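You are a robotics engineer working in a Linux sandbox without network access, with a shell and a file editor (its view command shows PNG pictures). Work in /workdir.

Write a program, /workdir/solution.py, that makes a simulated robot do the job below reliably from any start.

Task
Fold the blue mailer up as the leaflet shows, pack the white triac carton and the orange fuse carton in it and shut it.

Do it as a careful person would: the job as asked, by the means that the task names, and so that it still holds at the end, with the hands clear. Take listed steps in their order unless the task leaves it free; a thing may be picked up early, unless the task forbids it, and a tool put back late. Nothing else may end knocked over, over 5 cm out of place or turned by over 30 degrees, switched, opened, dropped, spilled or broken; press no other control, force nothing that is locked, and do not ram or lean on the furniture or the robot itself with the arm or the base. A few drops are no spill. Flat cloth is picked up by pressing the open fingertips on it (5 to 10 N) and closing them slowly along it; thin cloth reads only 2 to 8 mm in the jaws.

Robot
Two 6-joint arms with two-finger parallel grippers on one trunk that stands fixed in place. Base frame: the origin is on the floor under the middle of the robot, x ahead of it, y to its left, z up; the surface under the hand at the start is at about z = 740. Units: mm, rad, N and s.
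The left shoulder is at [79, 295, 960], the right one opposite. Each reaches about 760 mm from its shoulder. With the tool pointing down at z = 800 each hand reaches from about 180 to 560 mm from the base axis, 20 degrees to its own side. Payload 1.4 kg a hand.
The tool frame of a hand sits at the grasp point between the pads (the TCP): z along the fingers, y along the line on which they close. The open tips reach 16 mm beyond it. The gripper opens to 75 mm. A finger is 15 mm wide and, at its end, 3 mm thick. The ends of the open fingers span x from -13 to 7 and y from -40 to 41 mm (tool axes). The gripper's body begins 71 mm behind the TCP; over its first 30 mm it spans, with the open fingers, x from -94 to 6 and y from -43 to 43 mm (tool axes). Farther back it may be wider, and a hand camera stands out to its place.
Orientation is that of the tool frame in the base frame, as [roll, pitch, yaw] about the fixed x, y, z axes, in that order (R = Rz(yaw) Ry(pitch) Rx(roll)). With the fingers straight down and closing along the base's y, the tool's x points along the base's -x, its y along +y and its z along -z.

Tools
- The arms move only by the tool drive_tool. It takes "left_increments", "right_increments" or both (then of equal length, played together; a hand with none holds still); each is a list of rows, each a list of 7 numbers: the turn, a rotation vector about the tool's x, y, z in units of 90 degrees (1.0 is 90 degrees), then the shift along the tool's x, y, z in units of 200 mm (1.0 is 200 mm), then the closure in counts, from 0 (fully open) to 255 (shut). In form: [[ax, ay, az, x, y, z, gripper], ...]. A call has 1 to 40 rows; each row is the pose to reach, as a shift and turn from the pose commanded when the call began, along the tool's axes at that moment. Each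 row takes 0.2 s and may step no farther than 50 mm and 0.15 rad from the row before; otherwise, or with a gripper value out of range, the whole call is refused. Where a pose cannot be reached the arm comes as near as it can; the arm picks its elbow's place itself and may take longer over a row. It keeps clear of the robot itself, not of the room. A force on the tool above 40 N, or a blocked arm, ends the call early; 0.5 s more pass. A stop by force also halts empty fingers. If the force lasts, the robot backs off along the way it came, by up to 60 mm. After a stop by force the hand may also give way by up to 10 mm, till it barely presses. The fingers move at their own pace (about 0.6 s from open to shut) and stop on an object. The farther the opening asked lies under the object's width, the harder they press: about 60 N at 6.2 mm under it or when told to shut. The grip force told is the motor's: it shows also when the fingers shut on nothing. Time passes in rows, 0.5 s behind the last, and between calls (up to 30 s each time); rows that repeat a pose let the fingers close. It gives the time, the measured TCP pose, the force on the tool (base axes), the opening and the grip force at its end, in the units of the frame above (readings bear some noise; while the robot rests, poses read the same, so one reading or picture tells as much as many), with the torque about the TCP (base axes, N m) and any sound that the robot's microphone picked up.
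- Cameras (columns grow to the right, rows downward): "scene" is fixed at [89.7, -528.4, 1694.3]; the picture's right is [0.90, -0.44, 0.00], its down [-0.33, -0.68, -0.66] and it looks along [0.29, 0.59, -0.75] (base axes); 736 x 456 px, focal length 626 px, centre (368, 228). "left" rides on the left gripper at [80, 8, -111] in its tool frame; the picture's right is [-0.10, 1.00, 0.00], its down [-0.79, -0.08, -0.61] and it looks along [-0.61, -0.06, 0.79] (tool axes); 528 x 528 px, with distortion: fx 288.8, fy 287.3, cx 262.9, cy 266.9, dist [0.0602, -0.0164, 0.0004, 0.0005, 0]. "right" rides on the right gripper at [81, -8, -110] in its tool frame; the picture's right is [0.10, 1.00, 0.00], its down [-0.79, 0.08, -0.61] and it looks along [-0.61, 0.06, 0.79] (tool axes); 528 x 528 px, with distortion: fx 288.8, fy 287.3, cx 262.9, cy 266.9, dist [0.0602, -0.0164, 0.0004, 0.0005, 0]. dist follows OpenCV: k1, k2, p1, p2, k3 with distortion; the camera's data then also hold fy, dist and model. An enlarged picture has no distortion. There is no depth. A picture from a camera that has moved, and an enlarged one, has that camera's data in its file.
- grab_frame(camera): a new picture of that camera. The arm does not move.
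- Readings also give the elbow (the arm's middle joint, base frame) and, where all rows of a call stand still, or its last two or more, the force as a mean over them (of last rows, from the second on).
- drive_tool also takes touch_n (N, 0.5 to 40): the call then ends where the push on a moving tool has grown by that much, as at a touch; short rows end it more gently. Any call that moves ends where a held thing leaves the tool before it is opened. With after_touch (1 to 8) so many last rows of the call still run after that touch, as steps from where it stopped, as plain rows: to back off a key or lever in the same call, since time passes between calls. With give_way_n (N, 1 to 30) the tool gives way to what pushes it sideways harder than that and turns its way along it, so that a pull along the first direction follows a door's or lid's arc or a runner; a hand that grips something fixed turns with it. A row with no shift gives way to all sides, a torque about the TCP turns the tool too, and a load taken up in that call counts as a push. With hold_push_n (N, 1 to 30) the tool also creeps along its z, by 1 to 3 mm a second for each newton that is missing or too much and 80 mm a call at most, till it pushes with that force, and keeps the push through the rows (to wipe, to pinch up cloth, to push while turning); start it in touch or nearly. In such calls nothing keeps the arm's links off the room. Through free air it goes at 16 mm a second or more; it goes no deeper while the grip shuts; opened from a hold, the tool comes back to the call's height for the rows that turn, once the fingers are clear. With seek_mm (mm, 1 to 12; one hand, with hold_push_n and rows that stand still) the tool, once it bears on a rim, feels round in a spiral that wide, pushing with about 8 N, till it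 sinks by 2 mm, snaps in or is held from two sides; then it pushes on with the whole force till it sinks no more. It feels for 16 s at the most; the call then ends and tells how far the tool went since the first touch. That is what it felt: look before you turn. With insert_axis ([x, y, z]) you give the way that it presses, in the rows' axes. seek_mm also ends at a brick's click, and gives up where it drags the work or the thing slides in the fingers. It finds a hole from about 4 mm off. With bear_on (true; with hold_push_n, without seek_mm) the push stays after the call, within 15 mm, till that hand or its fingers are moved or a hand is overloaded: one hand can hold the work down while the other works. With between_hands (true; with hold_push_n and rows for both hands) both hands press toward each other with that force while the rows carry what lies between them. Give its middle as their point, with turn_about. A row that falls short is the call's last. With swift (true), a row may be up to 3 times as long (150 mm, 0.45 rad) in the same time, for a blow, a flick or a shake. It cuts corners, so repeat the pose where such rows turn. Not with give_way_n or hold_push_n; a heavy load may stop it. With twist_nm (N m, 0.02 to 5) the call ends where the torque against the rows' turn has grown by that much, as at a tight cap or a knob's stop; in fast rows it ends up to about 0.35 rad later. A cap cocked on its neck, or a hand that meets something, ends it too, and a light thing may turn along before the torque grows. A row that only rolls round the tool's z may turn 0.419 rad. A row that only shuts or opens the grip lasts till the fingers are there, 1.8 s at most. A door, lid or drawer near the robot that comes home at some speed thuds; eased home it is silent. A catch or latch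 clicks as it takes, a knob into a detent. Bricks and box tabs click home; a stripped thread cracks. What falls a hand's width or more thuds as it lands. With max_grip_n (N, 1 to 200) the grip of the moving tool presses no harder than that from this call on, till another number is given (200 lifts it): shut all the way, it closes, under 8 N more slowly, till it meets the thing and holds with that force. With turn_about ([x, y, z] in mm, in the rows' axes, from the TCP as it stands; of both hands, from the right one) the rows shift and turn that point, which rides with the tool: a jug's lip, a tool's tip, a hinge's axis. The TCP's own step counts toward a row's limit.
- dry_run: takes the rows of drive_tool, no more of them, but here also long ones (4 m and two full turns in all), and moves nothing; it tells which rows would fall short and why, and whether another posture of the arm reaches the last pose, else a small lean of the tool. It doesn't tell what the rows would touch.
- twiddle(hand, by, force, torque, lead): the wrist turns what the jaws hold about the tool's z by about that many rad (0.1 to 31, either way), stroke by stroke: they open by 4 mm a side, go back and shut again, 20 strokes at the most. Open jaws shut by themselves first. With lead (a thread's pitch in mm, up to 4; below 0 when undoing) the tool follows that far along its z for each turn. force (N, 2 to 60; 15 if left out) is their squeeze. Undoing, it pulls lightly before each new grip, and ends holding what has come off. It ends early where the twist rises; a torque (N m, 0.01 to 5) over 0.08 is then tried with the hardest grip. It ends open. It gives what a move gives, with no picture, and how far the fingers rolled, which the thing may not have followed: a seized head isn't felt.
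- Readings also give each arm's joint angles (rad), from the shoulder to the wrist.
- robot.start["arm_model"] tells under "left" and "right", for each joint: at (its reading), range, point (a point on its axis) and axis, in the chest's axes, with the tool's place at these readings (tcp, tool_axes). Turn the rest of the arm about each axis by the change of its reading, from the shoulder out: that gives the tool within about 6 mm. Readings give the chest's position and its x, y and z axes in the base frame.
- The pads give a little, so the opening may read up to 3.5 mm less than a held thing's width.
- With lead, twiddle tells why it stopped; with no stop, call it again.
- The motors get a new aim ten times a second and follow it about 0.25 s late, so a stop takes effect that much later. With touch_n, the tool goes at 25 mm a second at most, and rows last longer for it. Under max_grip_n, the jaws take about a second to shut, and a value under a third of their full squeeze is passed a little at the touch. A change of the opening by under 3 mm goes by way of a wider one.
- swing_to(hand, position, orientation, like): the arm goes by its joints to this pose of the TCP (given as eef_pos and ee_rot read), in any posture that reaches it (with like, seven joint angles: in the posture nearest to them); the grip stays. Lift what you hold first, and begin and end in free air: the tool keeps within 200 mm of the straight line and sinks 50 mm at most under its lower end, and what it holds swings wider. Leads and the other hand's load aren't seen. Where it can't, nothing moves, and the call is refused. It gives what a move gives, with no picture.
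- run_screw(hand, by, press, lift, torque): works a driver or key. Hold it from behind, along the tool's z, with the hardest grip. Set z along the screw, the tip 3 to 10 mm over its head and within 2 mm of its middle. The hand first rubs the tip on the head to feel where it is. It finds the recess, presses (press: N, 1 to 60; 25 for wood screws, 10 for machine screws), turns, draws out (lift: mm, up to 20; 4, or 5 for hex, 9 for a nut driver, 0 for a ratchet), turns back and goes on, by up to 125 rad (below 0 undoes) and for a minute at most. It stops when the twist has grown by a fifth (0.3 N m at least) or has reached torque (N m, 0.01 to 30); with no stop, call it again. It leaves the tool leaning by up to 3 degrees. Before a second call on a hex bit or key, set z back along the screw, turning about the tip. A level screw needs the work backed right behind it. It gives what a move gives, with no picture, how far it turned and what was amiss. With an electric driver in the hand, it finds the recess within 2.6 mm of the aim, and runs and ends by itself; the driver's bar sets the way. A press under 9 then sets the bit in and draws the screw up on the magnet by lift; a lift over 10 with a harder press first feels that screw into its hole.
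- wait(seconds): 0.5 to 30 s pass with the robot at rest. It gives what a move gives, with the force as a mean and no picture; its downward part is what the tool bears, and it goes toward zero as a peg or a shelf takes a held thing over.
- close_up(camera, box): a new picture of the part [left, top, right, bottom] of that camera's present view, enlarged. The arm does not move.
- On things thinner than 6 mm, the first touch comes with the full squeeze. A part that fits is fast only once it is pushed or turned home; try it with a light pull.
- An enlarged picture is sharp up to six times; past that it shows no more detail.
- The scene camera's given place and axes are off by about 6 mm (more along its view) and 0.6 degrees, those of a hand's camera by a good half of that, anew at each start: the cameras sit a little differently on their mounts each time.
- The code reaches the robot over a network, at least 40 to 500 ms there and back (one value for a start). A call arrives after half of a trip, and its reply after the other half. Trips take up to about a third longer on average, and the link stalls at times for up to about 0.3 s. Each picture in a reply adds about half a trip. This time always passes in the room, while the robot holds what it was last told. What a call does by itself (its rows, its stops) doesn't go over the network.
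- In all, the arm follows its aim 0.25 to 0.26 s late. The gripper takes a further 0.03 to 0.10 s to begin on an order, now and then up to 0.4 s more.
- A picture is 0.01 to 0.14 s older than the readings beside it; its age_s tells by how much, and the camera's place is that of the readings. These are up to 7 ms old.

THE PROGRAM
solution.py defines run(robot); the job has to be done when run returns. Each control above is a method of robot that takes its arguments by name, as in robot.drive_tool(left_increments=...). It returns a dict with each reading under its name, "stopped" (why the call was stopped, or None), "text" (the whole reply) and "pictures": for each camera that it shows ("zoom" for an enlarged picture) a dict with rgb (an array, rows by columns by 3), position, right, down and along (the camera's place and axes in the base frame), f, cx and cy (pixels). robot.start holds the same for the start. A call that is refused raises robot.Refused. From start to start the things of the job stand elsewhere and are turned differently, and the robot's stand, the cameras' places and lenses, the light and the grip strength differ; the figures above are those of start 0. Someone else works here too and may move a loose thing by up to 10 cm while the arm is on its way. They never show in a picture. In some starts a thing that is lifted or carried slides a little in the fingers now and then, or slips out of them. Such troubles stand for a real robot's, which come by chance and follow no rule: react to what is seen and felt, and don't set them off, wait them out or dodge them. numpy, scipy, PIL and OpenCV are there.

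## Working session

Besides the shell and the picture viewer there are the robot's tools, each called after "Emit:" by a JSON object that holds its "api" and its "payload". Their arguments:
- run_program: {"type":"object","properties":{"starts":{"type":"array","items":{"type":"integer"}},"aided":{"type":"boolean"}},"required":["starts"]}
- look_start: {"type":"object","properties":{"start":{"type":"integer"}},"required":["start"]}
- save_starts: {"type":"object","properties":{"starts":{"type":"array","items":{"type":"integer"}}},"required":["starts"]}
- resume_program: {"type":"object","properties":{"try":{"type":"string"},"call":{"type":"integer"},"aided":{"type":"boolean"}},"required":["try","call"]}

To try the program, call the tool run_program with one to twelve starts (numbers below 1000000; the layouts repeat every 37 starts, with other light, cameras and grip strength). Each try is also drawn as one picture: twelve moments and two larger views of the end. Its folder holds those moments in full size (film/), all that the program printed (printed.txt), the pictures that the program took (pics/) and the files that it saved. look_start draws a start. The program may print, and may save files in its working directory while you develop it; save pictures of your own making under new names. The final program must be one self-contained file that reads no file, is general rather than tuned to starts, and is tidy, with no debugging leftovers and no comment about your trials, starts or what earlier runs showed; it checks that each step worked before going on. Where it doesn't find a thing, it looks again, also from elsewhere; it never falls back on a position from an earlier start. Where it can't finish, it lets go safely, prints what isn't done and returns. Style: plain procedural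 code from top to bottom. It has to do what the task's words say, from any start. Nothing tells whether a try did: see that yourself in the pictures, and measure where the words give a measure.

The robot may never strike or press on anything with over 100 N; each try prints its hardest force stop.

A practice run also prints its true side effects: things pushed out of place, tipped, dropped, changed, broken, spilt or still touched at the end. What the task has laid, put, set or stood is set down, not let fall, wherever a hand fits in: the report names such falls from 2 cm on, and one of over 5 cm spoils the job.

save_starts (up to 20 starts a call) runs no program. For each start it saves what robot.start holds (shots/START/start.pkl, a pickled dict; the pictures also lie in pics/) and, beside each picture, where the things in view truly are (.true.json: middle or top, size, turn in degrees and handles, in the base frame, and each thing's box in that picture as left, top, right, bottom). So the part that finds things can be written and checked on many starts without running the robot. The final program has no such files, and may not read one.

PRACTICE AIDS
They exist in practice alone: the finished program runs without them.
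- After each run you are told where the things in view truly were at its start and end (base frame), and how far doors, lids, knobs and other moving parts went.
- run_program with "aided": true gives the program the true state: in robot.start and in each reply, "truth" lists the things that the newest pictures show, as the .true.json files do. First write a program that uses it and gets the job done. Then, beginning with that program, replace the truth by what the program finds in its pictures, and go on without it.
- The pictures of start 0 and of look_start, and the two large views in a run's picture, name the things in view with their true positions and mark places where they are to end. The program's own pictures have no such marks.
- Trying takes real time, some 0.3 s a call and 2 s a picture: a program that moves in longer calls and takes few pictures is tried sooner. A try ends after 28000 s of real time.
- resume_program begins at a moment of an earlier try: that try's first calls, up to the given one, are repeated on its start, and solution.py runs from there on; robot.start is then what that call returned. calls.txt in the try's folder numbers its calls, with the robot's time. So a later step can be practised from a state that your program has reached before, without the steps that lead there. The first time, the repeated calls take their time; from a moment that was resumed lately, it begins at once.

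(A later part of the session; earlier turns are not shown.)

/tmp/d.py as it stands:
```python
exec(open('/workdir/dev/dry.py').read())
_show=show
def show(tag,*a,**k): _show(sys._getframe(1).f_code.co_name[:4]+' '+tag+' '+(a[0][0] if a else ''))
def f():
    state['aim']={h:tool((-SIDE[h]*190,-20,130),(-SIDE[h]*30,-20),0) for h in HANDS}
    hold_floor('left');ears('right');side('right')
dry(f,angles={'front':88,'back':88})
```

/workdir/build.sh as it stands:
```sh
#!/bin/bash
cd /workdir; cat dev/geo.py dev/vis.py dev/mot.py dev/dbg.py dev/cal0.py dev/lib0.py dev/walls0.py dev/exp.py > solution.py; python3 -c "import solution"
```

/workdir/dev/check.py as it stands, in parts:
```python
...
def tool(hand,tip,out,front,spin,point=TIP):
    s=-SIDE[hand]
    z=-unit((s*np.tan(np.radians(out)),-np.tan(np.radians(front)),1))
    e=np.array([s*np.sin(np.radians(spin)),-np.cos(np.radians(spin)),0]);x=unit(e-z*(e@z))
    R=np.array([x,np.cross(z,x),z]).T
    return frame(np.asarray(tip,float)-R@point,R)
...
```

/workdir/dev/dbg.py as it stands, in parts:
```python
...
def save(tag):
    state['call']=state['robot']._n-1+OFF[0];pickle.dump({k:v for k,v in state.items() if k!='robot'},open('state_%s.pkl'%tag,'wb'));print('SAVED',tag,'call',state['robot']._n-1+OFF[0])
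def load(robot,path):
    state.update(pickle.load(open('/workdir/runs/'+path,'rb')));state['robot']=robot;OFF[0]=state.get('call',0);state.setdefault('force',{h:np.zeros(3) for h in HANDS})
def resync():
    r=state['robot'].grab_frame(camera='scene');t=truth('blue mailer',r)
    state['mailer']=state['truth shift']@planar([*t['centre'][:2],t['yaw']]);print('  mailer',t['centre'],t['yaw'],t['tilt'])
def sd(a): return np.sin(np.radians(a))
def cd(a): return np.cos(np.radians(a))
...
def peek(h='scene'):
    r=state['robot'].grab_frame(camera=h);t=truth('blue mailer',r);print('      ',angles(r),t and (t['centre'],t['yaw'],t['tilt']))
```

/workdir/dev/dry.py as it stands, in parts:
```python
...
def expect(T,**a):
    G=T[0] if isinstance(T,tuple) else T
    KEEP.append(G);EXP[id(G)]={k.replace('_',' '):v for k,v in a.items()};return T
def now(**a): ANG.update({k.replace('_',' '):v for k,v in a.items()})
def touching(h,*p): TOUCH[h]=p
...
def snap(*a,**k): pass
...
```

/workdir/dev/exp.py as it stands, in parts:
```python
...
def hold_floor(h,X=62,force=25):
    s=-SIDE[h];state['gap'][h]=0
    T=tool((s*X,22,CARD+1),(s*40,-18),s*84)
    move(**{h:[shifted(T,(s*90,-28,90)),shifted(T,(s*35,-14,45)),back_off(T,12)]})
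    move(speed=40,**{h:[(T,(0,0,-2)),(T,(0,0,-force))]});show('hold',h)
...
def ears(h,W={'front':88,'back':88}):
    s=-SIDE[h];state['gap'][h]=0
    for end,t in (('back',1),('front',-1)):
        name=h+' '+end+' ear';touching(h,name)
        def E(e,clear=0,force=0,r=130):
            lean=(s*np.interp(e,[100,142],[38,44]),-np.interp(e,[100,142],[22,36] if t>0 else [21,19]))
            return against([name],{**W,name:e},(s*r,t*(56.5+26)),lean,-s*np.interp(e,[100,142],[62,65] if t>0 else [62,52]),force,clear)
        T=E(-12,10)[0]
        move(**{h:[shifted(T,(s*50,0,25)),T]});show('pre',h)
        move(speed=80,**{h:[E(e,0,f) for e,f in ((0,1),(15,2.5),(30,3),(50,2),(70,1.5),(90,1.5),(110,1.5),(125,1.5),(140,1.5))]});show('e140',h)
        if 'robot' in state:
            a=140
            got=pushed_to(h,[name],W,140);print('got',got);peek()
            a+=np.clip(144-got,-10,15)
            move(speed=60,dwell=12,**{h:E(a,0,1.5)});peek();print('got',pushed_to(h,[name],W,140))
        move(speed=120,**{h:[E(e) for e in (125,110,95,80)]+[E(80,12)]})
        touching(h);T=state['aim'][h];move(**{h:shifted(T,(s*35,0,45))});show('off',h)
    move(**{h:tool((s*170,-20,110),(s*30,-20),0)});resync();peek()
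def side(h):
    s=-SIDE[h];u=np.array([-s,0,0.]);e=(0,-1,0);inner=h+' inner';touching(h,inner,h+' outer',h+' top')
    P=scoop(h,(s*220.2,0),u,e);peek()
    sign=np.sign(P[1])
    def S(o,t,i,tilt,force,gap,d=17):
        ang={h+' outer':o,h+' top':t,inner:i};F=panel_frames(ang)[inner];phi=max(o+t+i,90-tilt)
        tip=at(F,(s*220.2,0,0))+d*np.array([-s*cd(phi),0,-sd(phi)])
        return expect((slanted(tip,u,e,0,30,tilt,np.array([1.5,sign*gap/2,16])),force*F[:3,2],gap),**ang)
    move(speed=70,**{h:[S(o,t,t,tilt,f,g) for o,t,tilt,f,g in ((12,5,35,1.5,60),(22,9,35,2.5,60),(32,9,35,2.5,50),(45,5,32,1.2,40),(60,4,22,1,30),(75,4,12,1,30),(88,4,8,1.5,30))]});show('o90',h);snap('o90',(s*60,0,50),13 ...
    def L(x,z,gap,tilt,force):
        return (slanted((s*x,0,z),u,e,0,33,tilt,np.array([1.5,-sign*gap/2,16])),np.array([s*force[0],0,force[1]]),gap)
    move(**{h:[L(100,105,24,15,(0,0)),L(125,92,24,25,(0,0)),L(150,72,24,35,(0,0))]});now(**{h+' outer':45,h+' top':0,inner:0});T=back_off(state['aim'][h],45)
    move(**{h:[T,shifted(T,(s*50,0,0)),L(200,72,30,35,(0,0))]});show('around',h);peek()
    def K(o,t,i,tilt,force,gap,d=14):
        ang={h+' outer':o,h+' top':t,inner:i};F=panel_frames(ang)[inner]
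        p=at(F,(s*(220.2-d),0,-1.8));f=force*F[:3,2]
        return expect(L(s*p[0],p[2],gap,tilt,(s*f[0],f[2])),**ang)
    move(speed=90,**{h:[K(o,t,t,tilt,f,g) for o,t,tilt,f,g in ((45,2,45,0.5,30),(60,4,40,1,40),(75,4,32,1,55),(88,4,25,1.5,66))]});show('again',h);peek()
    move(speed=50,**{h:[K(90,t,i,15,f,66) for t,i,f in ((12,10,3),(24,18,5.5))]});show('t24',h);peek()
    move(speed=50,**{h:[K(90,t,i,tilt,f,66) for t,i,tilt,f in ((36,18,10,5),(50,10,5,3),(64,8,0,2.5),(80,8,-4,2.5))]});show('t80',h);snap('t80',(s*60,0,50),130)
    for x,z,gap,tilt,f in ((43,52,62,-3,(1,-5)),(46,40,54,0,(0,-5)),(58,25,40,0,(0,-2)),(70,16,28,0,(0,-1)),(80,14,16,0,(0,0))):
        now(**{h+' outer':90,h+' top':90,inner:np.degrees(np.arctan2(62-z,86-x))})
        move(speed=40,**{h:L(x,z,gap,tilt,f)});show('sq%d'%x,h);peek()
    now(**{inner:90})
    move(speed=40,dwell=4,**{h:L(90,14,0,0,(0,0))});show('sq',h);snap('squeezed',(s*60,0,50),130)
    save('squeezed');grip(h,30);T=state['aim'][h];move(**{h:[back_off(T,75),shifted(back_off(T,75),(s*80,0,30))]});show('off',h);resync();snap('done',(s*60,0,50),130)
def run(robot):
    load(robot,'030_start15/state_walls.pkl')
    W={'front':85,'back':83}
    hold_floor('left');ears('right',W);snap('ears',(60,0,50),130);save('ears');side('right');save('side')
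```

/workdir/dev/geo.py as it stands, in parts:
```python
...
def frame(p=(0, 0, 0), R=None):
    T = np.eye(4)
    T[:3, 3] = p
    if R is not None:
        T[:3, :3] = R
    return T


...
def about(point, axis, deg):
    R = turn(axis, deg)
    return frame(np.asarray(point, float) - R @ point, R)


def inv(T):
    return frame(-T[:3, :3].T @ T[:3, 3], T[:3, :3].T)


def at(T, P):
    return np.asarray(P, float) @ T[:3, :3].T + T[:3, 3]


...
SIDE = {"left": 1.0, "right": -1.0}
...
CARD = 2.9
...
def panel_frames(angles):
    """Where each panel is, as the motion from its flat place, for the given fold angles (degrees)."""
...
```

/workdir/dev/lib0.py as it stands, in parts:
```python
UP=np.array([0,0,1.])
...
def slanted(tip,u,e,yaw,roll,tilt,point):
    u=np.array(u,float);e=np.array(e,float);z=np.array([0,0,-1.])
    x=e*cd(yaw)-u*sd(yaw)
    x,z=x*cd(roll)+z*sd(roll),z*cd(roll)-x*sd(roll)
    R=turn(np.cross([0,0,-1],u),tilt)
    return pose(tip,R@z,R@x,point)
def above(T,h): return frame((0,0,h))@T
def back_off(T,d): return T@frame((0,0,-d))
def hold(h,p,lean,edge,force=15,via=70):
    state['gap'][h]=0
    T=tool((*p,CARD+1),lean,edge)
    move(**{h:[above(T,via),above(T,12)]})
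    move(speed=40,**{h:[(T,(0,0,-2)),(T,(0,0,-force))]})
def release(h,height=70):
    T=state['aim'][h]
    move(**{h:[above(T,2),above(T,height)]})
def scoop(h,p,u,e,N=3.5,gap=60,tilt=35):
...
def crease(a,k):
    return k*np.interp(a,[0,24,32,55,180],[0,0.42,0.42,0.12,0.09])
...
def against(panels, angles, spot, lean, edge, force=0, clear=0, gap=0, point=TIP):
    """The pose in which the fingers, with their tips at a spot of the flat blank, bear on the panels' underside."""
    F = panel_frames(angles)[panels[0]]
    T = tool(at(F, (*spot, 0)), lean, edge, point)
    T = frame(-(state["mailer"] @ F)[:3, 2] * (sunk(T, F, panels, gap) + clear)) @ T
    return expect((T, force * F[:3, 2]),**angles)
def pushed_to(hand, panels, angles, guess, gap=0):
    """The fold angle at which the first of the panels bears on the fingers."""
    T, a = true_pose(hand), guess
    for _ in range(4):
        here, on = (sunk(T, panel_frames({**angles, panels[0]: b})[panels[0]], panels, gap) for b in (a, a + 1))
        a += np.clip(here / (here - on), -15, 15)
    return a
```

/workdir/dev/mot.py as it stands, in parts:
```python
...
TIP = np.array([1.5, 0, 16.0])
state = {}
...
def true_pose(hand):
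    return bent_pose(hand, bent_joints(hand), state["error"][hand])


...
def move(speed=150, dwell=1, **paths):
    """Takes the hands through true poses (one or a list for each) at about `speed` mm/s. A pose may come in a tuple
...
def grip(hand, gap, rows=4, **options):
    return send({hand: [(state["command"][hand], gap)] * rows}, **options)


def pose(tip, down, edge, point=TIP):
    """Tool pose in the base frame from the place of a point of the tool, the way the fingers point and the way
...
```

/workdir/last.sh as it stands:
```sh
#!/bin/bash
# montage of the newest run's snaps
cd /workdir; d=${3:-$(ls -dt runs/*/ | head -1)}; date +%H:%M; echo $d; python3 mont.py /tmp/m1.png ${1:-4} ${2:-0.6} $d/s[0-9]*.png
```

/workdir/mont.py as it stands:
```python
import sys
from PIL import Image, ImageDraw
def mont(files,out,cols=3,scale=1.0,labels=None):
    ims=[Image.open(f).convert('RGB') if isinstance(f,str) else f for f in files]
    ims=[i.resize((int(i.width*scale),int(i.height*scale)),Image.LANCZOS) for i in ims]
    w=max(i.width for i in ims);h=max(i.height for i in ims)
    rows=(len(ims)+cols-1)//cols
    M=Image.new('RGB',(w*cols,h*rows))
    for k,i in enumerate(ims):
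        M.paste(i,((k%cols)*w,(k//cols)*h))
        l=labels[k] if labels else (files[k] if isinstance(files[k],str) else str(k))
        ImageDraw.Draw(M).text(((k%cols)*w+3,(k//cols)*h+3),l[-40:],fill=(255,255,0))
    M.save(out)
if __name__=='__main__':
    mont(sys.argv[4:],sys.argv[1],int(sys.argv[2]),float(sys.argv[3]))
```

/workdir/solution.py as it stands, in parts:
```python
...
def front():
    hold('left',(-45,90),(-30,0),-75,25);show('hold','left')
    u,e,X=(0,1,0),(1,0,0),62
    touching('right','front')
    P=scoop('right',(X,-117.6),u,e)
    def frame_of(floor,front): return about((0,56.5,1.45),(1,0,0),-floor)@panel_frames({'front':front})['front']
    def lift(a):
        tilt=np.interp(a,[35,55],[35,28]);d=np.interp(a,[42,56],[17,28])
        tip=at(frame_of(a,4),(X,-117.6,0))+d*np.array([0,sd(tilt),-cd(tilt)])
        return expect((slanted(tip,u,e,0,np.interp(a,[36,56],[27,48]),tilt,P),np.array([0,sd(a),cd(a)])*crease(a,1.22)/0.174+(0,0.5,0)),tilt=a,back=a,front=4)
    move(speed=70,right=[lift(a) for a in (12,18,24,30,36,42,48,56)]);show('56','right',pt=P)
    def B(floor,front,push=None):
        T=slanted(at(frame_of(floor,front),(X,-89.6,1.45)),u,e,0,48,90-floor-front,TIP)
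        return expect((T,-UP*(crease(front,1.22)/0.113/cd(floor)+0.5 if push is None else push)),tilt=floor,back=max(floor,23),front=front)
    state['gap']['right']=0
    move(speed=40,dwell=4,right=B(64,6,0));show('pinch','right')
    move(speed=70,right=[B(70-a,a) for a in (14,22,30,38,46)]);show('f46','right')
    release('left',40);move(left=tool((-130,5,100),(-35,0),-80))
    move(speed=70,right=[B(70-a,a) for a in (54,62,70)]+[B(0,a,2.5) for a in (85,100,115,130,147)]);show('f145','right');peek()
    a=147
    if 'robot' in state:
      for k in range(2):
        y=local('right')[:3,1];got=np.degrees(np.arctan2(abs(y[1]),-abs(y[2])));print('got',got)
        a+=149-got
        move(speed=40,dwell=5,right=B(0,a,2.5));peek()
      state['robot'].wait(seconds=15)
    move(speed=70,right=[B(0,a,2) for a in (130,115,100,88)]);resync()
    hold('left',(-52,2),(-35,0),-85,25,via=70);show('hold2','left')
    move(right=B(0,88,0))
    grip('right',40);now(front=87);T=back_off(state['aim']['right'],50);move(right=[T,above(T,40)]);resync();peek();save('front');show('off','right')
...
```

```bash
cd /workdir; ./last.sh 3 0.55; cut -c1-210 runs/031_start15/printed.txt | head -50
```

```text
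19:20
runs/031_start15/
hold #93  l tip [-68.3  12.   -1.3] off [ -6.3 -10.   -5.2] F [  1.3   0.6 -26.4] gap 0.0 back=81.2 front=85.0
pre #94  r tip [121.3 100.2  21.9] off [-0.8 -0.5 -0.3] F [0.4 0.  0.6] gap 0.0 back=81.2 front=85.0
e140 #95  r tip [63.1 36.2 32.4] off [2.  4.1 1.8] F [-1.4  0.5 -0.7] gap 0.0 Rback ear=138.9 back=77.3 Rfront ear=-5.7 front=85.0
got 143.09531087698304
       Rback ear=138.9 back=77.3 Rfront ear=-5.7 front=85.0 ([396.0, 86.0, 741.0], -86.0, 0)
       Rback ear=138.9 back=77.3 Rfront ear=-5.7 front=85.0 ([396.0, 86.0, 741.0], -86.0, 0)
got 142.96595317169377
off #100  r tip [150.4  23.9  76.5] off [ 0.3  0.1 -0.1] F [ 0.2 -0.2  0.5] gap 0.0 Rback ear=78.8 back=77.1 front=85.0 Rfront ear=-5.7
pre #101  r tip [125.5 -86.3  24.8] off [ 0.5 -0.  -0.1] F [-0.1  0.2  0.6] gap 0.0 Rfront ear=-5.7 back=77.1 front=85.0
e140 #102  r tip [ 62.9 -31.7  28.6] off [-0.9 -3.9 -1.5] F [-0.2 -0.8  0.4] gap 0.0 Rfront ear=147.3 front=76.1 Rback ear=78.8 back=77.1
got 145.6910254245742
       Rfront ear=147.3 front=76.1 Rback ear=78.8 back=77.1 ([396.0, 86.0, 741.0], -86.0, 0)
       Rfront ear=146.8 front=76.1 Rback ear=78.8 back=77.1 ([396.0, 86.0, 741.0], -86.0, 0)
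got 145.7672458546379
off #107  r tip [149.  -21.8  77.2] off [-0.4  0.8  1.7] F [ 0.6 -0.4  0.8] gap 0.0 Rfront ear=83.5 back=77.1 Rback ear=78.8 front=76.1
  mailer [396.0, 86.0, 741.0] -86.0 0
       back=77.1 front=76.1 Rfront ear=83.4 ([396.0, 86.0, 741.0], -86.0, 0)
  snap ears back=77.1 front=76.1 Rfront ear=83.4 ([396.0, 86.0, 741.0], -86.0, 0)
SAVED ears call 111
edge #113  r tip [218.5  -1.1   0.6] off [-0.7 -1.1  0.6] F [-3.3  0.1 -2.4] gap 59.9 back=77.1 Rfront ear=83.4 front=76.1 Rback ear=78.8
up #114  r tip [218.4  -0.9   8.3] off [-0.8 -0.9 -2.7] F [-3.  -0.   0.3] gap 59.9 back=77.1 Rfront ear=83.4 front=76.1 Rback ear=78.8
tilt #115  r tip [215.   -2.4  13.4] off [-3.2 -2.4  0.4] F [-1.7 -0.4  2.3] gap 59.9 Router=4.8 back=77.1 front=76.1 Rfront ear=83.4 Rback ear=78.8
on #116  r tip [213.1  -1.1  12.4] off [ 6.9 -1.1 -3.6] F [-2.2 -0.3  1. ] gap 59.9 Rinner=3.4 Rwall top=3.7 Router=5.2 back=77.1 Rfront ear=83.4 front=76.1 Rback ear=78.8
       Rinner=3.4 Rwall top=3.7 Router=5.2 back=77.1 Rfront ear=83.4 front=76.1 Rback ear=78.8 ([397.0, 86.0, 741.0], -86.0, 0)
o90 #118  r tip [ 74.5  -0.  113.6] off [-2.9 -0.   0.2] F [-0.4 -0.9  1. ] gap 30.5 Rinner=6.1 Rwall top=7.0 back=76.0 Router=87.5 Rfront ear=88.8 Rback ear=88.8 front=76.1
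  snap o90 Rinner=6.1 Rwall top=7.0 back=76.0 Router=87.5 Rfront ear=88.8 Rback ear=88.8 front=76.1 ([397.0, 86.0, 741.0], -86.0, 0)
around #121  r tip [212.7  -0.8  62. ] off [ 0.4 -0.8 -1.4] F [ 0.2 -0.3  0.1] gap 30.5 back=76.0 front=76.1 Router=41.6 Rfront ear=83.4
       back=76.0 front=76.1 Router=41.6 Rfront ear=83.4 ([397.0, 85.0, 741.0], -86.0, 0)
again #123  r tip [120.9  -0.8  99.4] off [-2.7 -0.8 -1. ] F [-0.4 -0.2  0.4] gap 65.8 Rinner=3.7 Rwall top=4.6 Router=90.0 Rfront ear=89.6 back=75.5 Rback ear=89.6 front=76.1
       Rinner=3.7 Rwall top=4.6 Router=90.0 Rfront ear=89.6 back=75.5 Rback ear=89.6 front=76.1 ([397.0, 85.0, 741.0], -86.0, 0)
t24 #125  r tip [88.9 -4.  91.1] off [-5.7 -4.  -4.7] F [-1.5 -1.  -0.7] gap 65.8 Rinner=13.6 Rwall top=28.6 Router=94.1 Rfront ear=106.8 Rback ear=106.0 back=75.4 front=76.1
       Rinner=13.6 Rwall top=28.6 Router=94.1 Rfront ear=106.8 Rback ear=106.0 back=75.4 front=76.1 ([397.0, 85.0, 741.0], -86.0, 0)
t80 #127  r tip [75.6 -3.5 67.9] off [ 1.1 -3.5 -2.8] F [-0.1  0.3 -2.3] gap 65.8 Rwall top=60.5 Rinner=30.1 Router=93.7 Rfront ear=105.4 Rback ear=105.8 back=75.6 front=76.1
  snap t80 Rwall top=60.5 Rinner=30.1 Router=93.7 Rfront ear=105.4 Rback ear=105.8 back=75.6 front=76.1 ([397.0, 85.0, 741.0], -86.0, 0)
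sq43 #129  r tip [81.4 -4.  47.5] off [ 7.5 -4.  -6.1] F [ 0.6 -0.3 -3.2] gap 61.9 Rwall top=54.2 Rinner=66.9 Router=92.9 Rfront ear=101.3 Rback ear=101.2 back=75.5 front=76.1
       Rwall top=54.2 Rinner=66.9 Router=92.8 Rfront ear=101.3 Rback ear=101.2 back=75.5 front=76.1 ([397.0, 85.0, 741.0], -86.0, 0)
sq46 #131  r tip [71.7 -9.9 28.3] off [ -1.3  -9.9 -11.7] F [ 1.7 -0.5 -0.8] gap 54.0 Rinner=77.7 Rfront ear=88.7 Router=87.4 Rwall top=51.5 Rback ear=88.7 front=76.0 back=75.2
       Rinner=77.7 Rfront ear=88.7 Router=87.4 Rwall top=51.6 Rback ear=88.7 front=76.0 back=75.2 ([397.0, 85.0, 741.0], -86.0, 0)
sq58 #133  r tip [77.2 -8.8 23.3] off [-0.8 -8.8 -1.7] F [-0.3  2.5 -3.8] gap 40.0 Rinner=103.0 Router=88.9 Rfront ear=89.2 Rwall top=42.3 Rback ear=89.2 front=76.1 back=75.4
       Rinner=103.0 Router=88.9 Rfront ear=89.2 Rwall top=42.3 Rback ear=89.2 front=76.1 back=75.4 ([397.0, 85.0, 741.0], -86.0, 0)
sq70 #135  r tip [81.4 -8.1 23.1] off [-2.6 -8.1  7.1] F [-1.5  5.1 -7.6] gap 30.5 Rinner=111.2 Router=89.4 Rfront ear=89.4 Rwall top=41.4 Rback ear=89.3 front=76.4 back=75.8
       Rinner=111.2 Router=89.4 Rfront ear=89.4 Rwall top=41.4 Rback ear=89.3 front=76.4 back=75.8 ([397.0, 85.0, 741.0], -86.0, 0)
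sq80 #137  r tip [86.1 -7.4 23.3] off [-1.9 -7.4  9.3] F [-1.1  4.6 -6. ] gap 20.4 Rinner=117.9 Router=89.9 Rfront ear=89.5 Rwall top=44.6 Rback ear=89.5 back=76.4 front=77.0
       Rinner=117.8 Router=89.9 Rfront ear=89.5 Rwall top=44.9 Rback ear=89.5 back=76.4 front=77.0 ([398.0, 85.0, 741.0], -86.0, 0)
sq #139  r tip [91.8 -7.2 22.5] off [ 1.8 -7.2  8.5] F [-1.5  4.2 -6.1] gap 8.7 Rinner=124.3 Router=90.5 Rfront ear=90.0 Rwall top=53.8 Rback ear=90.0 back=77.7 front=78.1
  snap squeezed Rinner=124.3 Router=90.5 Rfront ear=90.0 Rwall top=53.9 Rback ear=90.0 back=77.7 front=78.1 ([398.0, 85.0, 741.0], -85.0, 0)
SAVED squeezed call 140
off #142  r tip [170.2 -42.7 106. ] off [ 0.2 -1.8 -0.9] F [ 0.2 -0.3  0.5] gap 29.7 Rwall top=30.5 back=78.2 Rinner=69.6 front=78.6 Rfront ear=83.5 Router=52.1
  mailer [398.0, 85.0, 741.0] -85.0 0
  snap done Rwall top=30.5 back=78.2 Rinner=69.6 front=78.6 Rfront ear=83.5 Router=52.1 ([398.0, 85.0, 741.0], -85.0, 0)
```

View /tmp/m1.png

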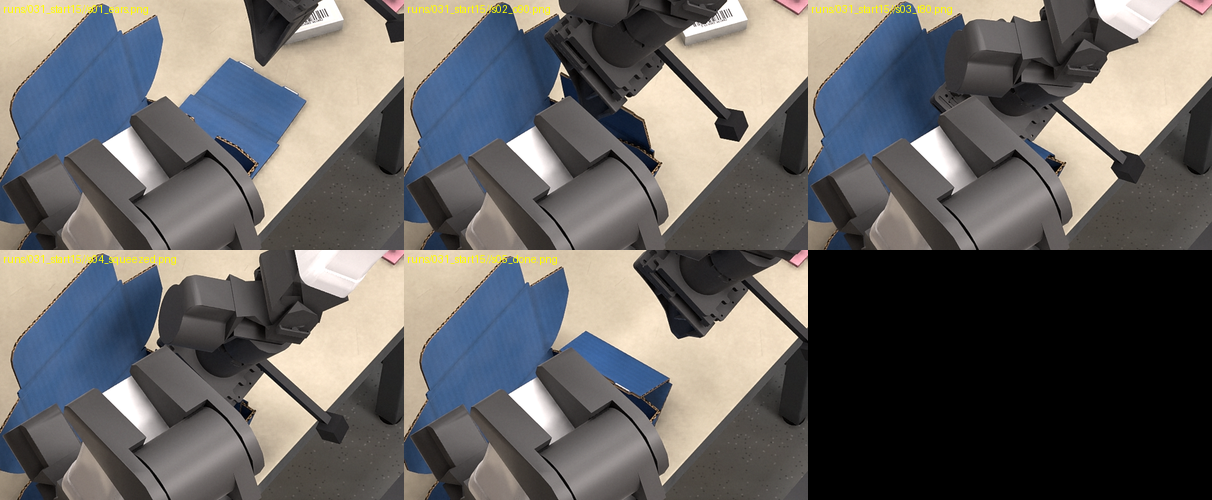

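```bash
cd /workdir; cat > dev/walls0.py <<'E'
def local(hand): return inv(state['mailer'])@true_pose(hand)
def shifted(T,v): return frame(state['mailer'][:3,:3]@v)@T
def REAL(): return 'robot' in state
def front(PEAK=158):
    hold('left',(-45,90),(-30,0),-75,25);show('hold','left')
    u,e,X=(0,1,0),(1,0,0),62
    touching('right','front','right front ear')
    P=scoop('right',(X,-117.6),u,e)
    def frame_of(floor,front): return about((0,56.5,1.45),(1,0,0),-floor)@panel_frames({'front':front})['front']
    def lift(a):
        tilt=np.interp(a,[35,55],[35,28]);d=np.interp(a,[42,56],[17,28])
        tip=at(frame_of(a,4),(X,-117.6,0))+d*np.array([0,sd(tilt),-cd(tilt)])
        return expect((slanted(tip,u,e,0,30,tilt,P),np.array([0,sd(a),cd(a)])*crease(a,1.22)/0.174+(0,0.5,0)),tilt=a,back=a,front=4)
    move(speed=70,right=[lift(a) for a in (12,18,24,30,36,42,48,56,62)]);show('56','right',pt=P)
    def B(floor,front,push=None):
        T=slanted(at(frame_of(floor,front),(X,-89.6,1.45)),u,e,0,30,90-floor-front,TIP)
        return expect((T,-UP*(crease(front,1.22)/0.113/cd(floor)+0.5 if push is None else push)),tilt=floor,back=max(floor,27),front=front)
    state['gap']['right']=0
    move(speed=40,dwell=4,right=B(68,6,0));show('pinch','right')
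    move(speed=70,right=[B(74-a,a) for a in (14,22,30,38,46)]);show('f46','right')
    release('left',30);move(left=tool((-75,50,70),(-35,5),-85))
    move(speed=70,right=[B(74-a,a) for a in (56,66,74)]+[B(0,84,2)]);show('f84','right');resync()
    hold('left',(-60,30),(-36,6),-85,25,via=30);show('hold2','left')
    Q=np.array([1.5,np.sign(P[1])*11,16])
    def S(a,force=0,clear=0):
        ang={'front':a,'right front ear':np.interp(a,[137,160],[0,-73]),'left front ear':np.interp(a,[137,160],[0,-73])}
        T,F=against(['front'],ang,(np.interp(a,[90,130],[62,45]),-105),(np.interp(a,[90,140],[30,20]),-np.interp(a,[90,120],[8,20])),90,force,clear,0,TIP)
        return expect((T@frame(TIP-Q),F,22),**ang)
    move(speed=70,right=[S(a,f) for a,f in ((88,1.5),(100,2.5),(112,2.5),(124,2.5),(136,2.5),(146,2.5))]);show('f146','right');peek()
    a=PEAK
    for k in range(3):
        move(speed=40,dwell=8,right=(S(a)[0],(0,0,-3.5)));show('press','right')
        if not REAL(): break
        got=pushed_to('right',['front'],{},PEAK,22);print('got',got);peek()
        a+=(PEAK-got)*1.5
    if REAL(): state['robot'].wait(seconds=5)
    move(speed=90,right=[S(a) for a in (146,134,122,110,98,88)]);now(front=93)
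    T=state['aim']['right'];move(right=[back_off(T,45),shifted(back_off(T,45),(70,0,20))]);resync();peek()
    T=tool((-60,30,CARD+1),(-40,-22),-84);move(speed=80,left=[(state['aim']['left'],(0,0,-12)),(T,(0,0,-12)),(T,(0,0,-25))]);show('off','left');save('front')
def back(PEAK=158):
    touching('right','right wing','lid')
    def W(a,depth=28,gap=40,force=0,drop=0,lid=3):
        F=panel_frames({'back':a,'lid':lid})['lid'];n,rad=F[:3,2],F[:3,1]
        out=np.interp(a,[25,70],[28,0]);phi=np.interp(a,[25,70],[8,32])
        z=(np.array([-1,0,0])*cd(phi)-rad*sd(phi))*cd(out)-n*sd(out)
        return expect((pose(at(F,(134.2,184,-drop)),z,np.cross(n,z),np.array([-8,-gap/2,16-depth])),force*n),back=a)
    state['gap']['right']=50
    T=W(25,gap=50,drop=8,lid=0)[0]
    move(right=[tool((190,60,110),(45,-10),10),shifted(T,(45,0,12))]);show('pre','right')
    move(speed=80,right=T);show('under','right')
    move(speed=70,right=[W(a,gap=50,force=1.3,lid=7) for a in (30,38,46,55,64,72)]);show('b75','right')
    state['gap']['right']=0
    T=W(72,gap=3,lid=8,force=1.3)
    move(speed=40,dwell=4,right=T);show('pinch','right');peek()
    G=inv(state['mailer']@panel_frames({'back':72,'lid':8})['right wing'])@T[0]
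    def R(b,dz=0,lid=None,force=None):
        ang={'back':b,'lid':np.interp(b,[75,90,120,140,158],[8,8,4,-2,-15]) if lid is None else lid,'right wing':np.interp(b,[105,140],[0,-13])}
        return expect((above(state['mailer']@panel_frames(ang)['right wing']@G,dz),-UP*(np.interp(b,[75,110,140,158],[2.5,3,4.5,9]) if force is None else force)),**ang)
    move(speed=70,right=R(72));H=state['aim']['left'];move(left=[above(H,3),back_off(above(H,10),90),tool((-200,-30,120),(-30,-10),-60)]);show('free','right')
    move(speed=90,right=[R(b) for b in (84,92,100,110,120,130,140,150,PEAK)]);show('b146','right');peek()
    if REAL():
      dz=0
      for k in range(3):
        A=local('right')@inv(G);h=at(A,(81.6,118.4,1.45));got=180-np.degrees(np.arcsin((h[2]-1.45)/61.9));print('got',got,h)
        dz-=np.clip(PEAK-got,-8,8)*1.8
        move(speed=40,dwell=8,right=R(PEAK,dz));show('over','right');peek()
      state['robot'].wait(seconds=5)
    move(speed=90,right=[R(b,lid=0,force=2) for b in (138,130,120,110,100,94)]+[R(92,lid=0,force=0)])
    grip('right',40);T=back_off(state['aim']['right'],60);move(right=T);resync();peek();save('walls');show('off','right')
E
python3 - <<'E'
s=open('/workdir/dev/exp.py').read()
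s=s[:s.index('def run(')]+'''def run(robot):
    load(robot,'022_start15/state_cal.pkl')
    front();back();snap('up',(0,0,60),170)
'''
open('/workdir/dev/exp.py','w').write(s)
E
./build.sh; cp /tmp/d.py /tmp/d2.py; python3 - <<'E'
s=open('/tmp/d.py').read()
open('/tmp/d.py','w').write(s[:s.index('def f()')]+"def f(): front();back()\ndry(f)\n")
E
python3 /tmp/d.py
```

```text
fron hold l  l:finger-table 22  r:q3 42  l:q3 45  l:cam-table 54
scoo edge r  r:finger-table 21  r:finger-guard 22  l:finger-table 22  r:finger-front 27
scoo up r    l:finger-table 22  arms 23  r:finger-table 27  r:finger-front 33
scoo tilt r  r:rails-guard 2  r:finger-guard 18  r:wrist-guard 19  l:finger-table 22
scoo on r    r:rails-guard 8  r:wrist-guard 21  l:finger-table 22  r:finger-guard 24
fron 56 r    r:finger-front 6  r:finger-Rfrontear 7  r:rails-guard 18  l:cam-Linner 20
fron pinch r r:finger-front 6  r:finger-Rfrontear 12  l:cam-Linner 12  l:cam-Ltop 18
fron f46 r   r:finger-front 6  r:finger-Rfrontear 12  l:cam-Linner 22  l:finger-table 22
fron f84 r   r:finger-front 6  r:finger-Rfrontear 12  l:finger-table 24  r:finger-floor 29
fron hold2 l r:finger-front 6  r:finger-Rfrontear 12  l:finger-table 20  l:finger-back 23
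fron f146 r  arms -15  r:finger-front 17  l:finger-table 20  r:finger-Rfrontear 21
fron press r arms -20  l:finger-table 20  l:finger-back 23  l:finger-front 23
fron off l   arms -15  l:rails-Lfrontear 13  l:rails-front 15  l:finger-table 17
back pre r   l:rails-Lfrontear 13  l:rails-front 15  l:finger-table 17  l:finger-back 24
back under r l:rails-Lfrontear 13  r:finger-Rwing 14  l:rails-front 15  l:finger-table 17
back b75 r   r:finger-Rwing 6  l:rails-Lfrontear 13  l:rails-front 15  l:finger-table 17
back pinch r r:finger-Rwing 7  l:rails-Lfrontear 13  l:rails-front 15  l:finger-table 17
back free r  r:finger-Rwing 6  l:rails-Lfrontear 13  l:rails-front 15  l:finger-table 17
back b146 r  r:finger-Rwing 6  r:finger-Rfrontear 10  r:q2 25  r:finger-front 26
back off r   r:finger-Rwing 6  r:q2 33  r:finger-Rfrontear 35  r:finger-front 41
dry end      
```

```bash
cd /workdir; sed -i 's/np.interp(a,\[90,130\],\[62,45\])/np.interp(a,[90,130],[62,56])/; s/np.interp(a,\[90,140\],\[30,20\])/np.interp(a,[90,140],[30,27])/; s/hold(.left.,(-60,30),(-36,6)/hold("left",(-66,30),(-40,6)/; s/T=tool((-60,30,CARD+1),(-40,-22),-84)/T=tool((-66,30,CARD+1),(-40,-20),-84)/' dev/walls0.py; ./build.sh; python3 /tmp/d.py | sed -n 9,16p
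```

```text
fron f84 r   r:finger-front 6  r:finger-Rfrontear 12  l:finger-table 24  r:finger-floor 29
fron hold2 l r:finger-front 6  r:finger-Rfrontear 12  l:finger-table 18  l:finger-back 23
fron f146 r  arms 14  r:finger-front 17  l:finger-table 18  r:finger-Rfrontear 21
fron press r arms 10  l:finger-table 18  l:finger-front 23  l:finger-back 23
fron off l   arms 14  l:finger-table 17  r:finger-front 17  l:rails-front 18
back pre r   l:finger-table 17  l:rails-front 18  l:rails-Lfrontear 18  l:finger-back 24
back under r r:finger-Rwing 14  l:finger-table 17  l:rails-front 18  l:rails-Lfrontear 18
back b75 r   r:finger-Rwing 6  l:finger-table 17  l:rails-front 18  l:rails-Lfrontear 18
```

Emit:
{"api": "resume_program", "payload": {"try": "022_start15", "call": 42, "aided": true}}

```text
start 15: the program ran to its end; ended at 168 s after 52 calls; force stops 0; side effects: none; picture: runs/032_start15/film.png
truly, at the start (base frame, mm): blue mailer middle [395.0, 89.0, 741.0], turned -86.0 degrees; white triac carton middle [431.0, -225.0, 749.0], turned -122.0 degrees; blue mailer inside top [399.0, 89.0, 743.0], turned -86.0 degrees; orange fuse carton middle [676.0, -140.0, 749.0], turned 146.0 degrees; blue mailer front wall middle [309.0, 82.0, 741.0], turned to -0.0 degrees (shut 90.0, open 0.0); scrap tray middle [385.0, -505.0, 751.0], turned -90.0 degrees; blue mailer left front ear middle [302.0, 197.0, 741.0], turned to -0.0 degrees (shut 90.0, open 0.0); blue mailer right front ear middle [318.0, -32.0, 741.0], turned to -0.0 degrees (shut 90.0, open 0.0); blue mailer left outer wall middle [387.0, 212.0, 741.0], turned to -0.0 degrees (shut 90.0, open 0.0); blue mailer right outer wall middle [404.0, -35.0, 741.0], turned to -0.0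 degrees (shut 90.0, open 0.0); blue mailer left wall top middle [384.0, 246.0, 741.0], turned to 0.0 degrees (shut 90.0, open 0.0); blue mailer back wall middle [482.0, 95.0, 741.0], turned to -0.0 degrees (shut 90.0, open 0.0); cartridge fuse middle [419.0, -680.0, 751.0], turned -90.0 degrees; blue mailer right wall top middle [407.0, -69.0, 741.0], turned to 0.0 degrees (shut 90.0, open 0.0); blue mailer left back ear middle [473.0, 209.0, 741.0], turned to 0.0 degrees (shut 90.0, open 0.0); fuse rest middle [440.0, -680.0, 745.0], turned -90.0 degrees
truly, at the end (base frame, mm): blue mailer middle [401.0, 84.0, 741.0], turned -78.0 degrees; white triac carton middle [431.0, -225.0, 749.0], turned -122.0 degrees; blue mailer inside top [405.0, 85.0, 743.0], turned -78.0 degrees; orange fuse carton middle [676.0, -140.0, 749.0], turned 146.0 degrees; blue mailer right lid wing middle [481.0, -5.0, 858.0], turned to 0.9 degrees (shut 90.0, open 0.0); blue mailer left lid wing middle [438.0, 199.0, 858.0], turned to 0.4 degrees (shut 90.0, open 0.0); blue mailer right back ear middle [487.0, -14.0, 770.0], turned to -13.3 degrees (shut 90.0, open 0.0); blue mailer left inner wall middle [362.0, 271.0, 742.0], turned to 0.0 degrees (shut 90.0, open 0.0); blue mailer left wall top middle [369.0, 239.0, 742.0], turned to 0.0 degrees (shut 90.0, open 0.0); blue mailer right inner wall middle [441.0, -103.0, 743.0], turned to -0.0 degrees (shut 90.0, open 0.0); blue mailer right wall top middle [434.0, -70.0, 742.0], turned to -0.0 degrees (shut 90.0, open 0.0); blue mailer left front ear middle [302.0, 181.0, 762.0], turned to -0.0 degrees (shut 90.0, open 0.0); blue mailer left outer wall middle [376.0, 206.0, 742.0], turned to 0.1 degrees (shut 90.0, open 0.0); blue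 mailer left back ear middle [440.0, 209.0, 770.0], turned to -13.3 degrees (shut 90.0, open 0.0); blue mailer right outer wall middle [427.0, -37.0, 742.0], turned to 0.6 degrees (shut 90.0, open 0.0); blue mailer lid middle [460.0, 97.0, 857.0], turned to 0.6 degrees (shut 90.0, open 0.0)
truly, parts that move: blue mailer front wall turns from 90 (shut) to 0 (open) degrees: -0 at the start, -0.1 to 82.9 on the way, 44.1 at the end; blue mailer left front ear turns from 90 (shut) to 0 (open) degrees: -0 at the start, -0 to -0 on the way, -0 at the end; blue mailer right front ear turns from 90 (shut) to 0 (open) degrees: -0 at the start, -0 to -0 on the way, -0 at the end; blue mailer left outer wall turns from 90 (shut) to 0 (open) degrees: -0 at the start, -0 to 2.8 on the way, 0.1 at the end; blue mailer right outer wall turns from 90 (shut) to 0 (open) degrees: -0 at the start, -0 to 2.5 on the way, 0.6 at the end; blue mailer left wall top turns from 90 (shut) to 0 (open) degrees: 0 at the start, 0 to 0 on the way, 0 at the end; blue mailer back wall turns from 90 (shut) to 0 (open) degrees: -0 at the start, -0 to 90.5 on the way, 87.9 at the end; blue mailer right wall top turns from 90 (shut) to 0 (open) degrees: 0 at the start, 0 to 0 on the way, -0 at the end
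 tip [ 72.7 -31.4   4. ] off [ 16.7 -31.9 -15.1] F [-2.6  5.6 -7.1] gap 22.4 front=75.8 back=23.5
got 196.12258587406836
       front=75.8 back=23.5 ([405.0, 84.0, 741.0], -80.0, 0)
  mailer [407.0, 83.0, 741.0] -79.0 0
       back=23.3 front=45.2 ([407.0, 83.0, 741.0], -79.0, 0)
off #72  l tip [-74.4  17.9  -1.7] off [ -8.4 -12.1  -5.6] F [  2.3   1.5 -29. ] gap 0.0 back=23.3 front=45.2
SAVED front call 72
pre #73  r tip [145.7 161.4  61.3] off [1.2 2.2 0.5] F [-0.3 -0.  -0.1] gap 49.8 back=23.3 front=45.2
under #74  r tip [ 99.5 153.4  35.8] off [  0.1  -5.8 -12.9] F [0.1 0.6 0.8] gap 49.8 back=23.3 front=45.2
b75 #75  r tip [117.5  62.4 102.9] off [ 2.   1.7 -3.8] F [-0.6 -1.1  0.2] gap 50.1 Rlid wing=10.8 back=66.8 front=45.1
pinch #76  r tip [118.   79.5 100.3] off [ 2.5 -3.5 -2.1] F [-0.7 -0.6  0. ] gap 2.2 back=72.9 front=45.0 lid=5.7
       back=72.9 front=45.0 lid=5.7 ([406.0, 83.0, 742.0], -80.0, 0)
free #79  r tip [119.5  82.1  99. ] off [ 4.  -0.8 -3.3] F [-1.1  0.5 -3. ] gap 2.2 lid=7.8 back=70.9
b146 #80  r tip [115.5 -24.9  65.3] off [0.9 5.5 8.9] F [ -3.9   3.1 -13.5] gap 2.2 Rlid wing=-10.0 Rback ear=-4.6 lid=6.7 front=44.5 Lback ear=-4.6
       Rlid wing=-10.0 Rback ear=-5.0 lid=6.5 front=44.5 Lback ear=-5.0 ([400.0, 86.0, 741.0], -77.0, 0)
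got 146.98448680531757 [81.9  5.6 35.2]
over #82  r tip [109.4 -21.4  58.9] off [-5.3  9.  16.9] F [ -1.8   1.9 -13.9] gap 2.2 Rlid wing=-8.9 Rback ear=-15.4 lid=4.8 Lback ear=-15.4 front=44.3
       Rlid wing=-8.9 Rback ear=-15.6 lid=4.7 Lback ear=-15.6 front=44.3 ([403.0, 94.0, 741.0], -75.0, 0)
got 151.9074047676637 [74.6  9.6 30.6]
over #84  r tip [105.7 -16.7  55.3] off [-8.9 13.7 24.3] F [ -1.    1.9 -14.1] gap 2.2 Rlid wing=-8.2 Rback ear=-21.5 lid=4.4 Lback ear=-21.5 front=44.1
       Rlid wing=-8.2 Rback ear=-21.6 lid=4.3 Lback ear=-21.6 front=44.1 ([407.0, 99.0, 741.0], -74.0, 0)
got 154.48503503292585 [70.4 14.6 28.1]
over #86  r tip [104.3 -16.4  52.8] off [-10.3  14.1  28.1] F [ -1.3   2.3 -15. ] gap 2.2 Rlid wing=-7.7 Rback ear=-26.2 lid=3.6 Lback ear=-26.2 front=44.1
       Rlid wing=-7.7 Rback ear=-26.3 lid=3.6 Lback ear=-26.3 front=44.1 ([407.0, 101.0, 741.0], -74.0, 0)
  mailer [401.0, 84.0, 741.0] -78.0 0
       Rback ear=-13.3 Lback ear=-13.3 ([401.0, 84.0, 741.0], -78.0, 0)
SAVED walls call 93
off #93  r tip [172.3  53.8 133.2] off [ 2.8 -0.6 -4.6] F [-0.5 -0.1  0.1] gap 40.0 Rback ear=-13.3 Lback ear=-13.3
  snap up Rback ear=-13.3 Lback ear=-13.3 ([401.0, 84.0, 741.0], -78.0, 0)
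```

```bash
cd /workdir; sed -n 6,22p runs/032_start15/printed.txt | cut -c1-200
```

```text
56 #50  r tip [ 59.8 -20.2 130.7] off [ -2.2 -10.6  -1. ] F [-0.1  3.6 -0.9] gap 60.2 back=56.8 front=6.1
pinch #51  r tip [ 64.   -3.8 131.6] off [ 2.  -8.8 -6.4] F [0.1 1.  0.7] gap 2.5 back=60.2 front=15.7
f46 #52  r tip [ 63.7 -53.2  81.4] off [ 1.7 -0.9 -4.9] F [ 1.3 -1.8 -0. ] gap 2.5 back=26.3 front=46.5
f84 #55  r tip [ 63.6 -59.9  33.4] off [ 1.6  0.1 -1. ] F [ 0.7 -1.   0. ] gap 2.5 front=82.6 back=25.1
  mailer [396.0, 88.0, 742.0] -86.0 0
hold2 #58  l tip [-70.6  24.9   3. ] off [-4.6 -5.1 -0.9] F [  0.9   0.  -25.8] gap 0.0 front=82.9 back=25.1
f146 #59  r tip [ 70.2 -34.5  18.6] off [ 14.2 -26.3 -17.2] F [-1.7  5.  -2.5] gap 22.1 front=76.7 back=23.6
       front=76.7 back=23.6 ([404.0, 84.0, 741.0], -80.0, 0)
press #61  r tip [ 70.3 -32.8   4.9] off [ 14.3 -30.1 -22.1] F [-0.3  2.9 -1.2] gap 22.1 front=74.7 back=23.6
got 194.53406789944626
       front=74.7 back=23.6 ([405.0, 84.0, 741.0], -80.0, 0)
press #63  r tip [ 77.5 -57.4  31.5] off [ 17.5 -18.6 -20.6] F [0.  0.4 1.4] gap 22.1 front=60.1 back=23.5
got 114.72322376759331
       front=60.1 back=23.5 ([405.0, 84.0, 741.0], -80.0, 0)
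press #65  r tip [ 72.7 -31.4   4. ] off [ 16.7 -31.9 -15.1] F [-2.6  5.6 -7.1] gap 22.4 front=75.8 back=23.5
got 196.12258587406836
       front=75.8 back=23.5 ([405.0, 84.0, 741.0], -80.0, 0)
```

```bash
cd /workdir; python3 - <<'E'
s=open('dev/walls0.py').read()
s=s.replace("def front(PEAK=158)","def front(PEAK=147)")
s=s.replace("slanted(tip,u,e,0,30,tilt,P)","slanted(tip,u,e,0,np.interp(a,[36,56],[27,48]),tilt,P)").replace("for a in (12,18,24,30,36,42,48,56,62)","for a in (12,18,24,30,36,42,48,56)")
s=s.replace("u,e,0,30,90-floor-front,TIP)","u,e,0,48,90-floor-front,TIP)").replace("max(floor,27)","max(floor,23)").replace("B(68,6,0)","B(62,8,0)").replace("B(74-a,a) for a in (14,","B(70-a,a) for a in (14,").replace("[B(74-a,a) for a in (56,66,74)]+[B(0,84,2)]","[B(70-a,a) for a in (54,62,70)]+[B(0,80,2)]")
a=s.index("    Q=np.array([1.5,np.sign(P[1])");b=s.index("    T=tool((-66,30,CARD+1)")
s=s[:a]+'''    move(speed=70,right=[B(0,a,0.5) for a in (100,115,130)]+[B(0,PEAK,3)]);show('f145','right');peek()
    a=PEAK
    if REAL():
      for k in range(2):
        y=local('right')[:3,1];got=np.degrees(np.arctan2(abs(y[1]),-abs(y[2])));print('got',got)
        a+=PEAK-got
        move(speed=40,dwell=5,right=B(0,a,5+2*k));show('over','right');peek()
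      state['robot'].wait(seconds=25)
    move(speed=70,right=[B(0,a,0.5) for a in (130,115,100,90)])
    grip('right',40);now(front=87);T=back_off(state['aim']['right'],50);move(right=[T,above(T,40)]);resync();peek()
'''+s[b:]
a=s.index("    if REAL():\n      dz=0");b=s.index("    move(speed=90,right=[R(b,lid=0,force=2)")
s=s[:a]+'''    move(speed=40,dwell=8,right=R(PEAK,-28));show('over','right');peek()
    if REAL(): state['robot'].wait(seconds=25)
'''+s[b:]
s=s.replace("(138,130,120,110,100,94)]+[R(92,lid=0,force=0)]","(138,130,120,110,100,94)]+[R(91,lid=0,force=0)]")
open('dev/walls0.py','w').write(s)
E
./build.sh; python3 /tmp/d.py | sed -n 6,20p
```

```text
fron 56 r    r:finger-Rfrontear 6  r:finger-front 7  r:rails-guard 18  l:finger-table 22
fron pinch r r:finger-front 6  r:finger-Rfrontear 6  l:cam-Linner 20  l:finger-table 22
fron f46 r   r:finger-front 6  r:finger-Rfrontear 6  l:finger-table 22  l:cam-Linner 26
fron f84 r   r:finger-front 6  r:finger-Rfrontear 6  l:finger-table 24  r:rails-Rfrontear 26
fron hold2 l r:finger-front 6  r:finger-Rfrontear 6  l:finger-table 18  l:finger-back 23
fron f145 r  r:joint 3  r:finger-front 6  r:finger-Rfrontear 6  r:rails-table 7
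fron off l   r:finger-front 6  r:finger-Rfrontear 6  l:finger-table 17  r:cam-table 21
back pre r   l:finger-table 17  l:rails-Lfrontear 23  l:finger-back 24  l:rails-front 24
back under r r:finger-Rwing 14  l:finger-table 17  l:rails-Lfrontear 23  l:finger-back 24
back b75 r   r:finger-Rwing 6  l:finger-table 17  l:rails-Lfrontear 23  l:finger-back 23
back pinch r r:finger-Rwing 7  l:finger-table 17  l:rails-Lfrontear 23  l:finger-back 23
back free r  r:finger-Rwing 6  l:finger-table 17  l:rails-Lfrontear 23  l:finger-back 23
back b146 r  r:finger-Rwing 6  r:finger-Rfrontear 15  r:q2 25  r:finger-front 29
back over r  r:finger-Rfrontear 0  r:finger-Rwing 13  r:q3 22  r:rails-table 27
back off r   r:finger-Rwing 6  r:q2 33  r:finger-Rfrontear 39  r:finger-Rbackear 43
```

```bash
cd /workdir; python3 - <<'E'
s=open('dev/exp.py').read()
s=s.replace("T=E(-12,10)[0]","T=E(-18,10)[0]").replace("for e,f in ((0,1),(15,2.5)","for e,f in ((-5,1),(15,2.5)").replace("(125,1.5),(140,1.5))","(125,1.5),(138,1.5),(148,1.5))")
a=s.index("        if 'robot' in state:\n            a=140");b=s.index("        move(speed=120,**{h:[E(e) for e in (125")
s=s[:a]+"        move(speed=60,dwell=15,**{h:E(148,0,1.5)});peek()\n"+s[b:]
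s=s.replace("t*(56.5+26)","t*(56.5+22)")
s=s.replace("    move(**{h:tool((s*170,-20,110),(s*30,-20),0)});resync();peek()\n",'''    now(**{h+' front ear':85,h+' back ear':85})
def upright(h):
    s=-SIDE[h];touching(h,'front')
    def F(a,clear=0,force=0): return against(['front'],{'front':a},(s*70,-103),(s*38,-22),-s*62,force,clear)
    T=F(76,8)[0]
    move(**{h:[shifted(T,(s*20,0,40)),T]});move(speed=60,dwell=3,**{h:F(97,0,0.7)});show('front',h);peek()
    move(**{h:[F(86,12),shifted(T,(s*70,0,40))]});touching(h,h+' wing')
    def B(a,clear=0,force=0): return against([h+' wing'],{'back':a},(s*118,180),(s*50,8),0,force,clear)
    T=B(76,10)[0];now(back=87)
    move(**{h:[tool((s*180,20,120),(s*50,0),0),shifted(T,(s*50,0,10)),T]});move(speed=70,dwell=3,**{h:B(96,0,0.3)});show('back',h);peek()
    move(**{h:[B(85,10),shifted(T,(s*60,0,10)),tool((s*200,0,110),(s*30,-10),0)]});touching(h);show('off',h);resync();peek()
''')
s=s.replace("((43,52,62,-3,(1,-5)),(46,40,54,0,(0,-5)),(58,25,40,0,(0,-2)),(70,16,28,0,(0,-1)),(80,14,16,0,(0,0)))","((43,52,62,-3,(1,-4)),(46,40,54,0,(0,-3)),(58,25,40,0,(0,-1.5)),(70,16,28,0,(0,-1)),(80,14,16,0,(0,-1)))")
s=s[:s.index('def run(')]+'''def run(robot):
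    load(robot,'022_start15/state_cal.pkl')
    front();back();hold_floor('left');ears('right',{'front':86,'back':87});upright('right');save('ears');side('right');save('side')
'''
open('dev/exp.py','w').write(s)
s=open('/tmp/d2.py').read()
open('/tmp/d2.py','w').write(s.replace("ears('right');side","ears('right');upright('right');side"))
E
./build.sh; python3 /tmp/d2.py | head -9
```

```text
hold hold l  l:rails-Lwing 14  l:rails-Lfrontear 16  l:rails-Lbackear 17  l:rails-lid 17
ears pre r   r:finger-Rbackear 12  l:rails-Lwing 14  l:rails-Lbackear 17  l:rails-lid 17
ears e140 r  r:finger-front 5  r:rails-Rwing 7  r:finger-Rbackear 8  r:finger-Rfrontear 10
ears off r   r:finger-front 5  r:rails-Rwing 7  r:finger-Rfrontear 10  r:finger-Rbackear 13
upri front r r:finger-Rfrontear 2  l:rails-Lfrontear 9  l:rails-front 9  l:rails-Lwing 14
upri back r  l:rails-Lwing 3  l:rails-lid 3  r:finger-Rwing 12  l:wrist-Lwing 12
upri off r   r:finger-Rwing 17  l:finger-table 17  l:rails-Lwing 18  l:rails-Lbackear 19
scoo edge r  l:finger-table 17  l:rails-Lwing 18  l:rails-Lbackear 19  l:rails-Lfrontear 19
scoo up r    l:finger-table 17  l:rails-Lwing 18  l:rails-Lbackear 19  l:rails-Lfrontear 19
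```

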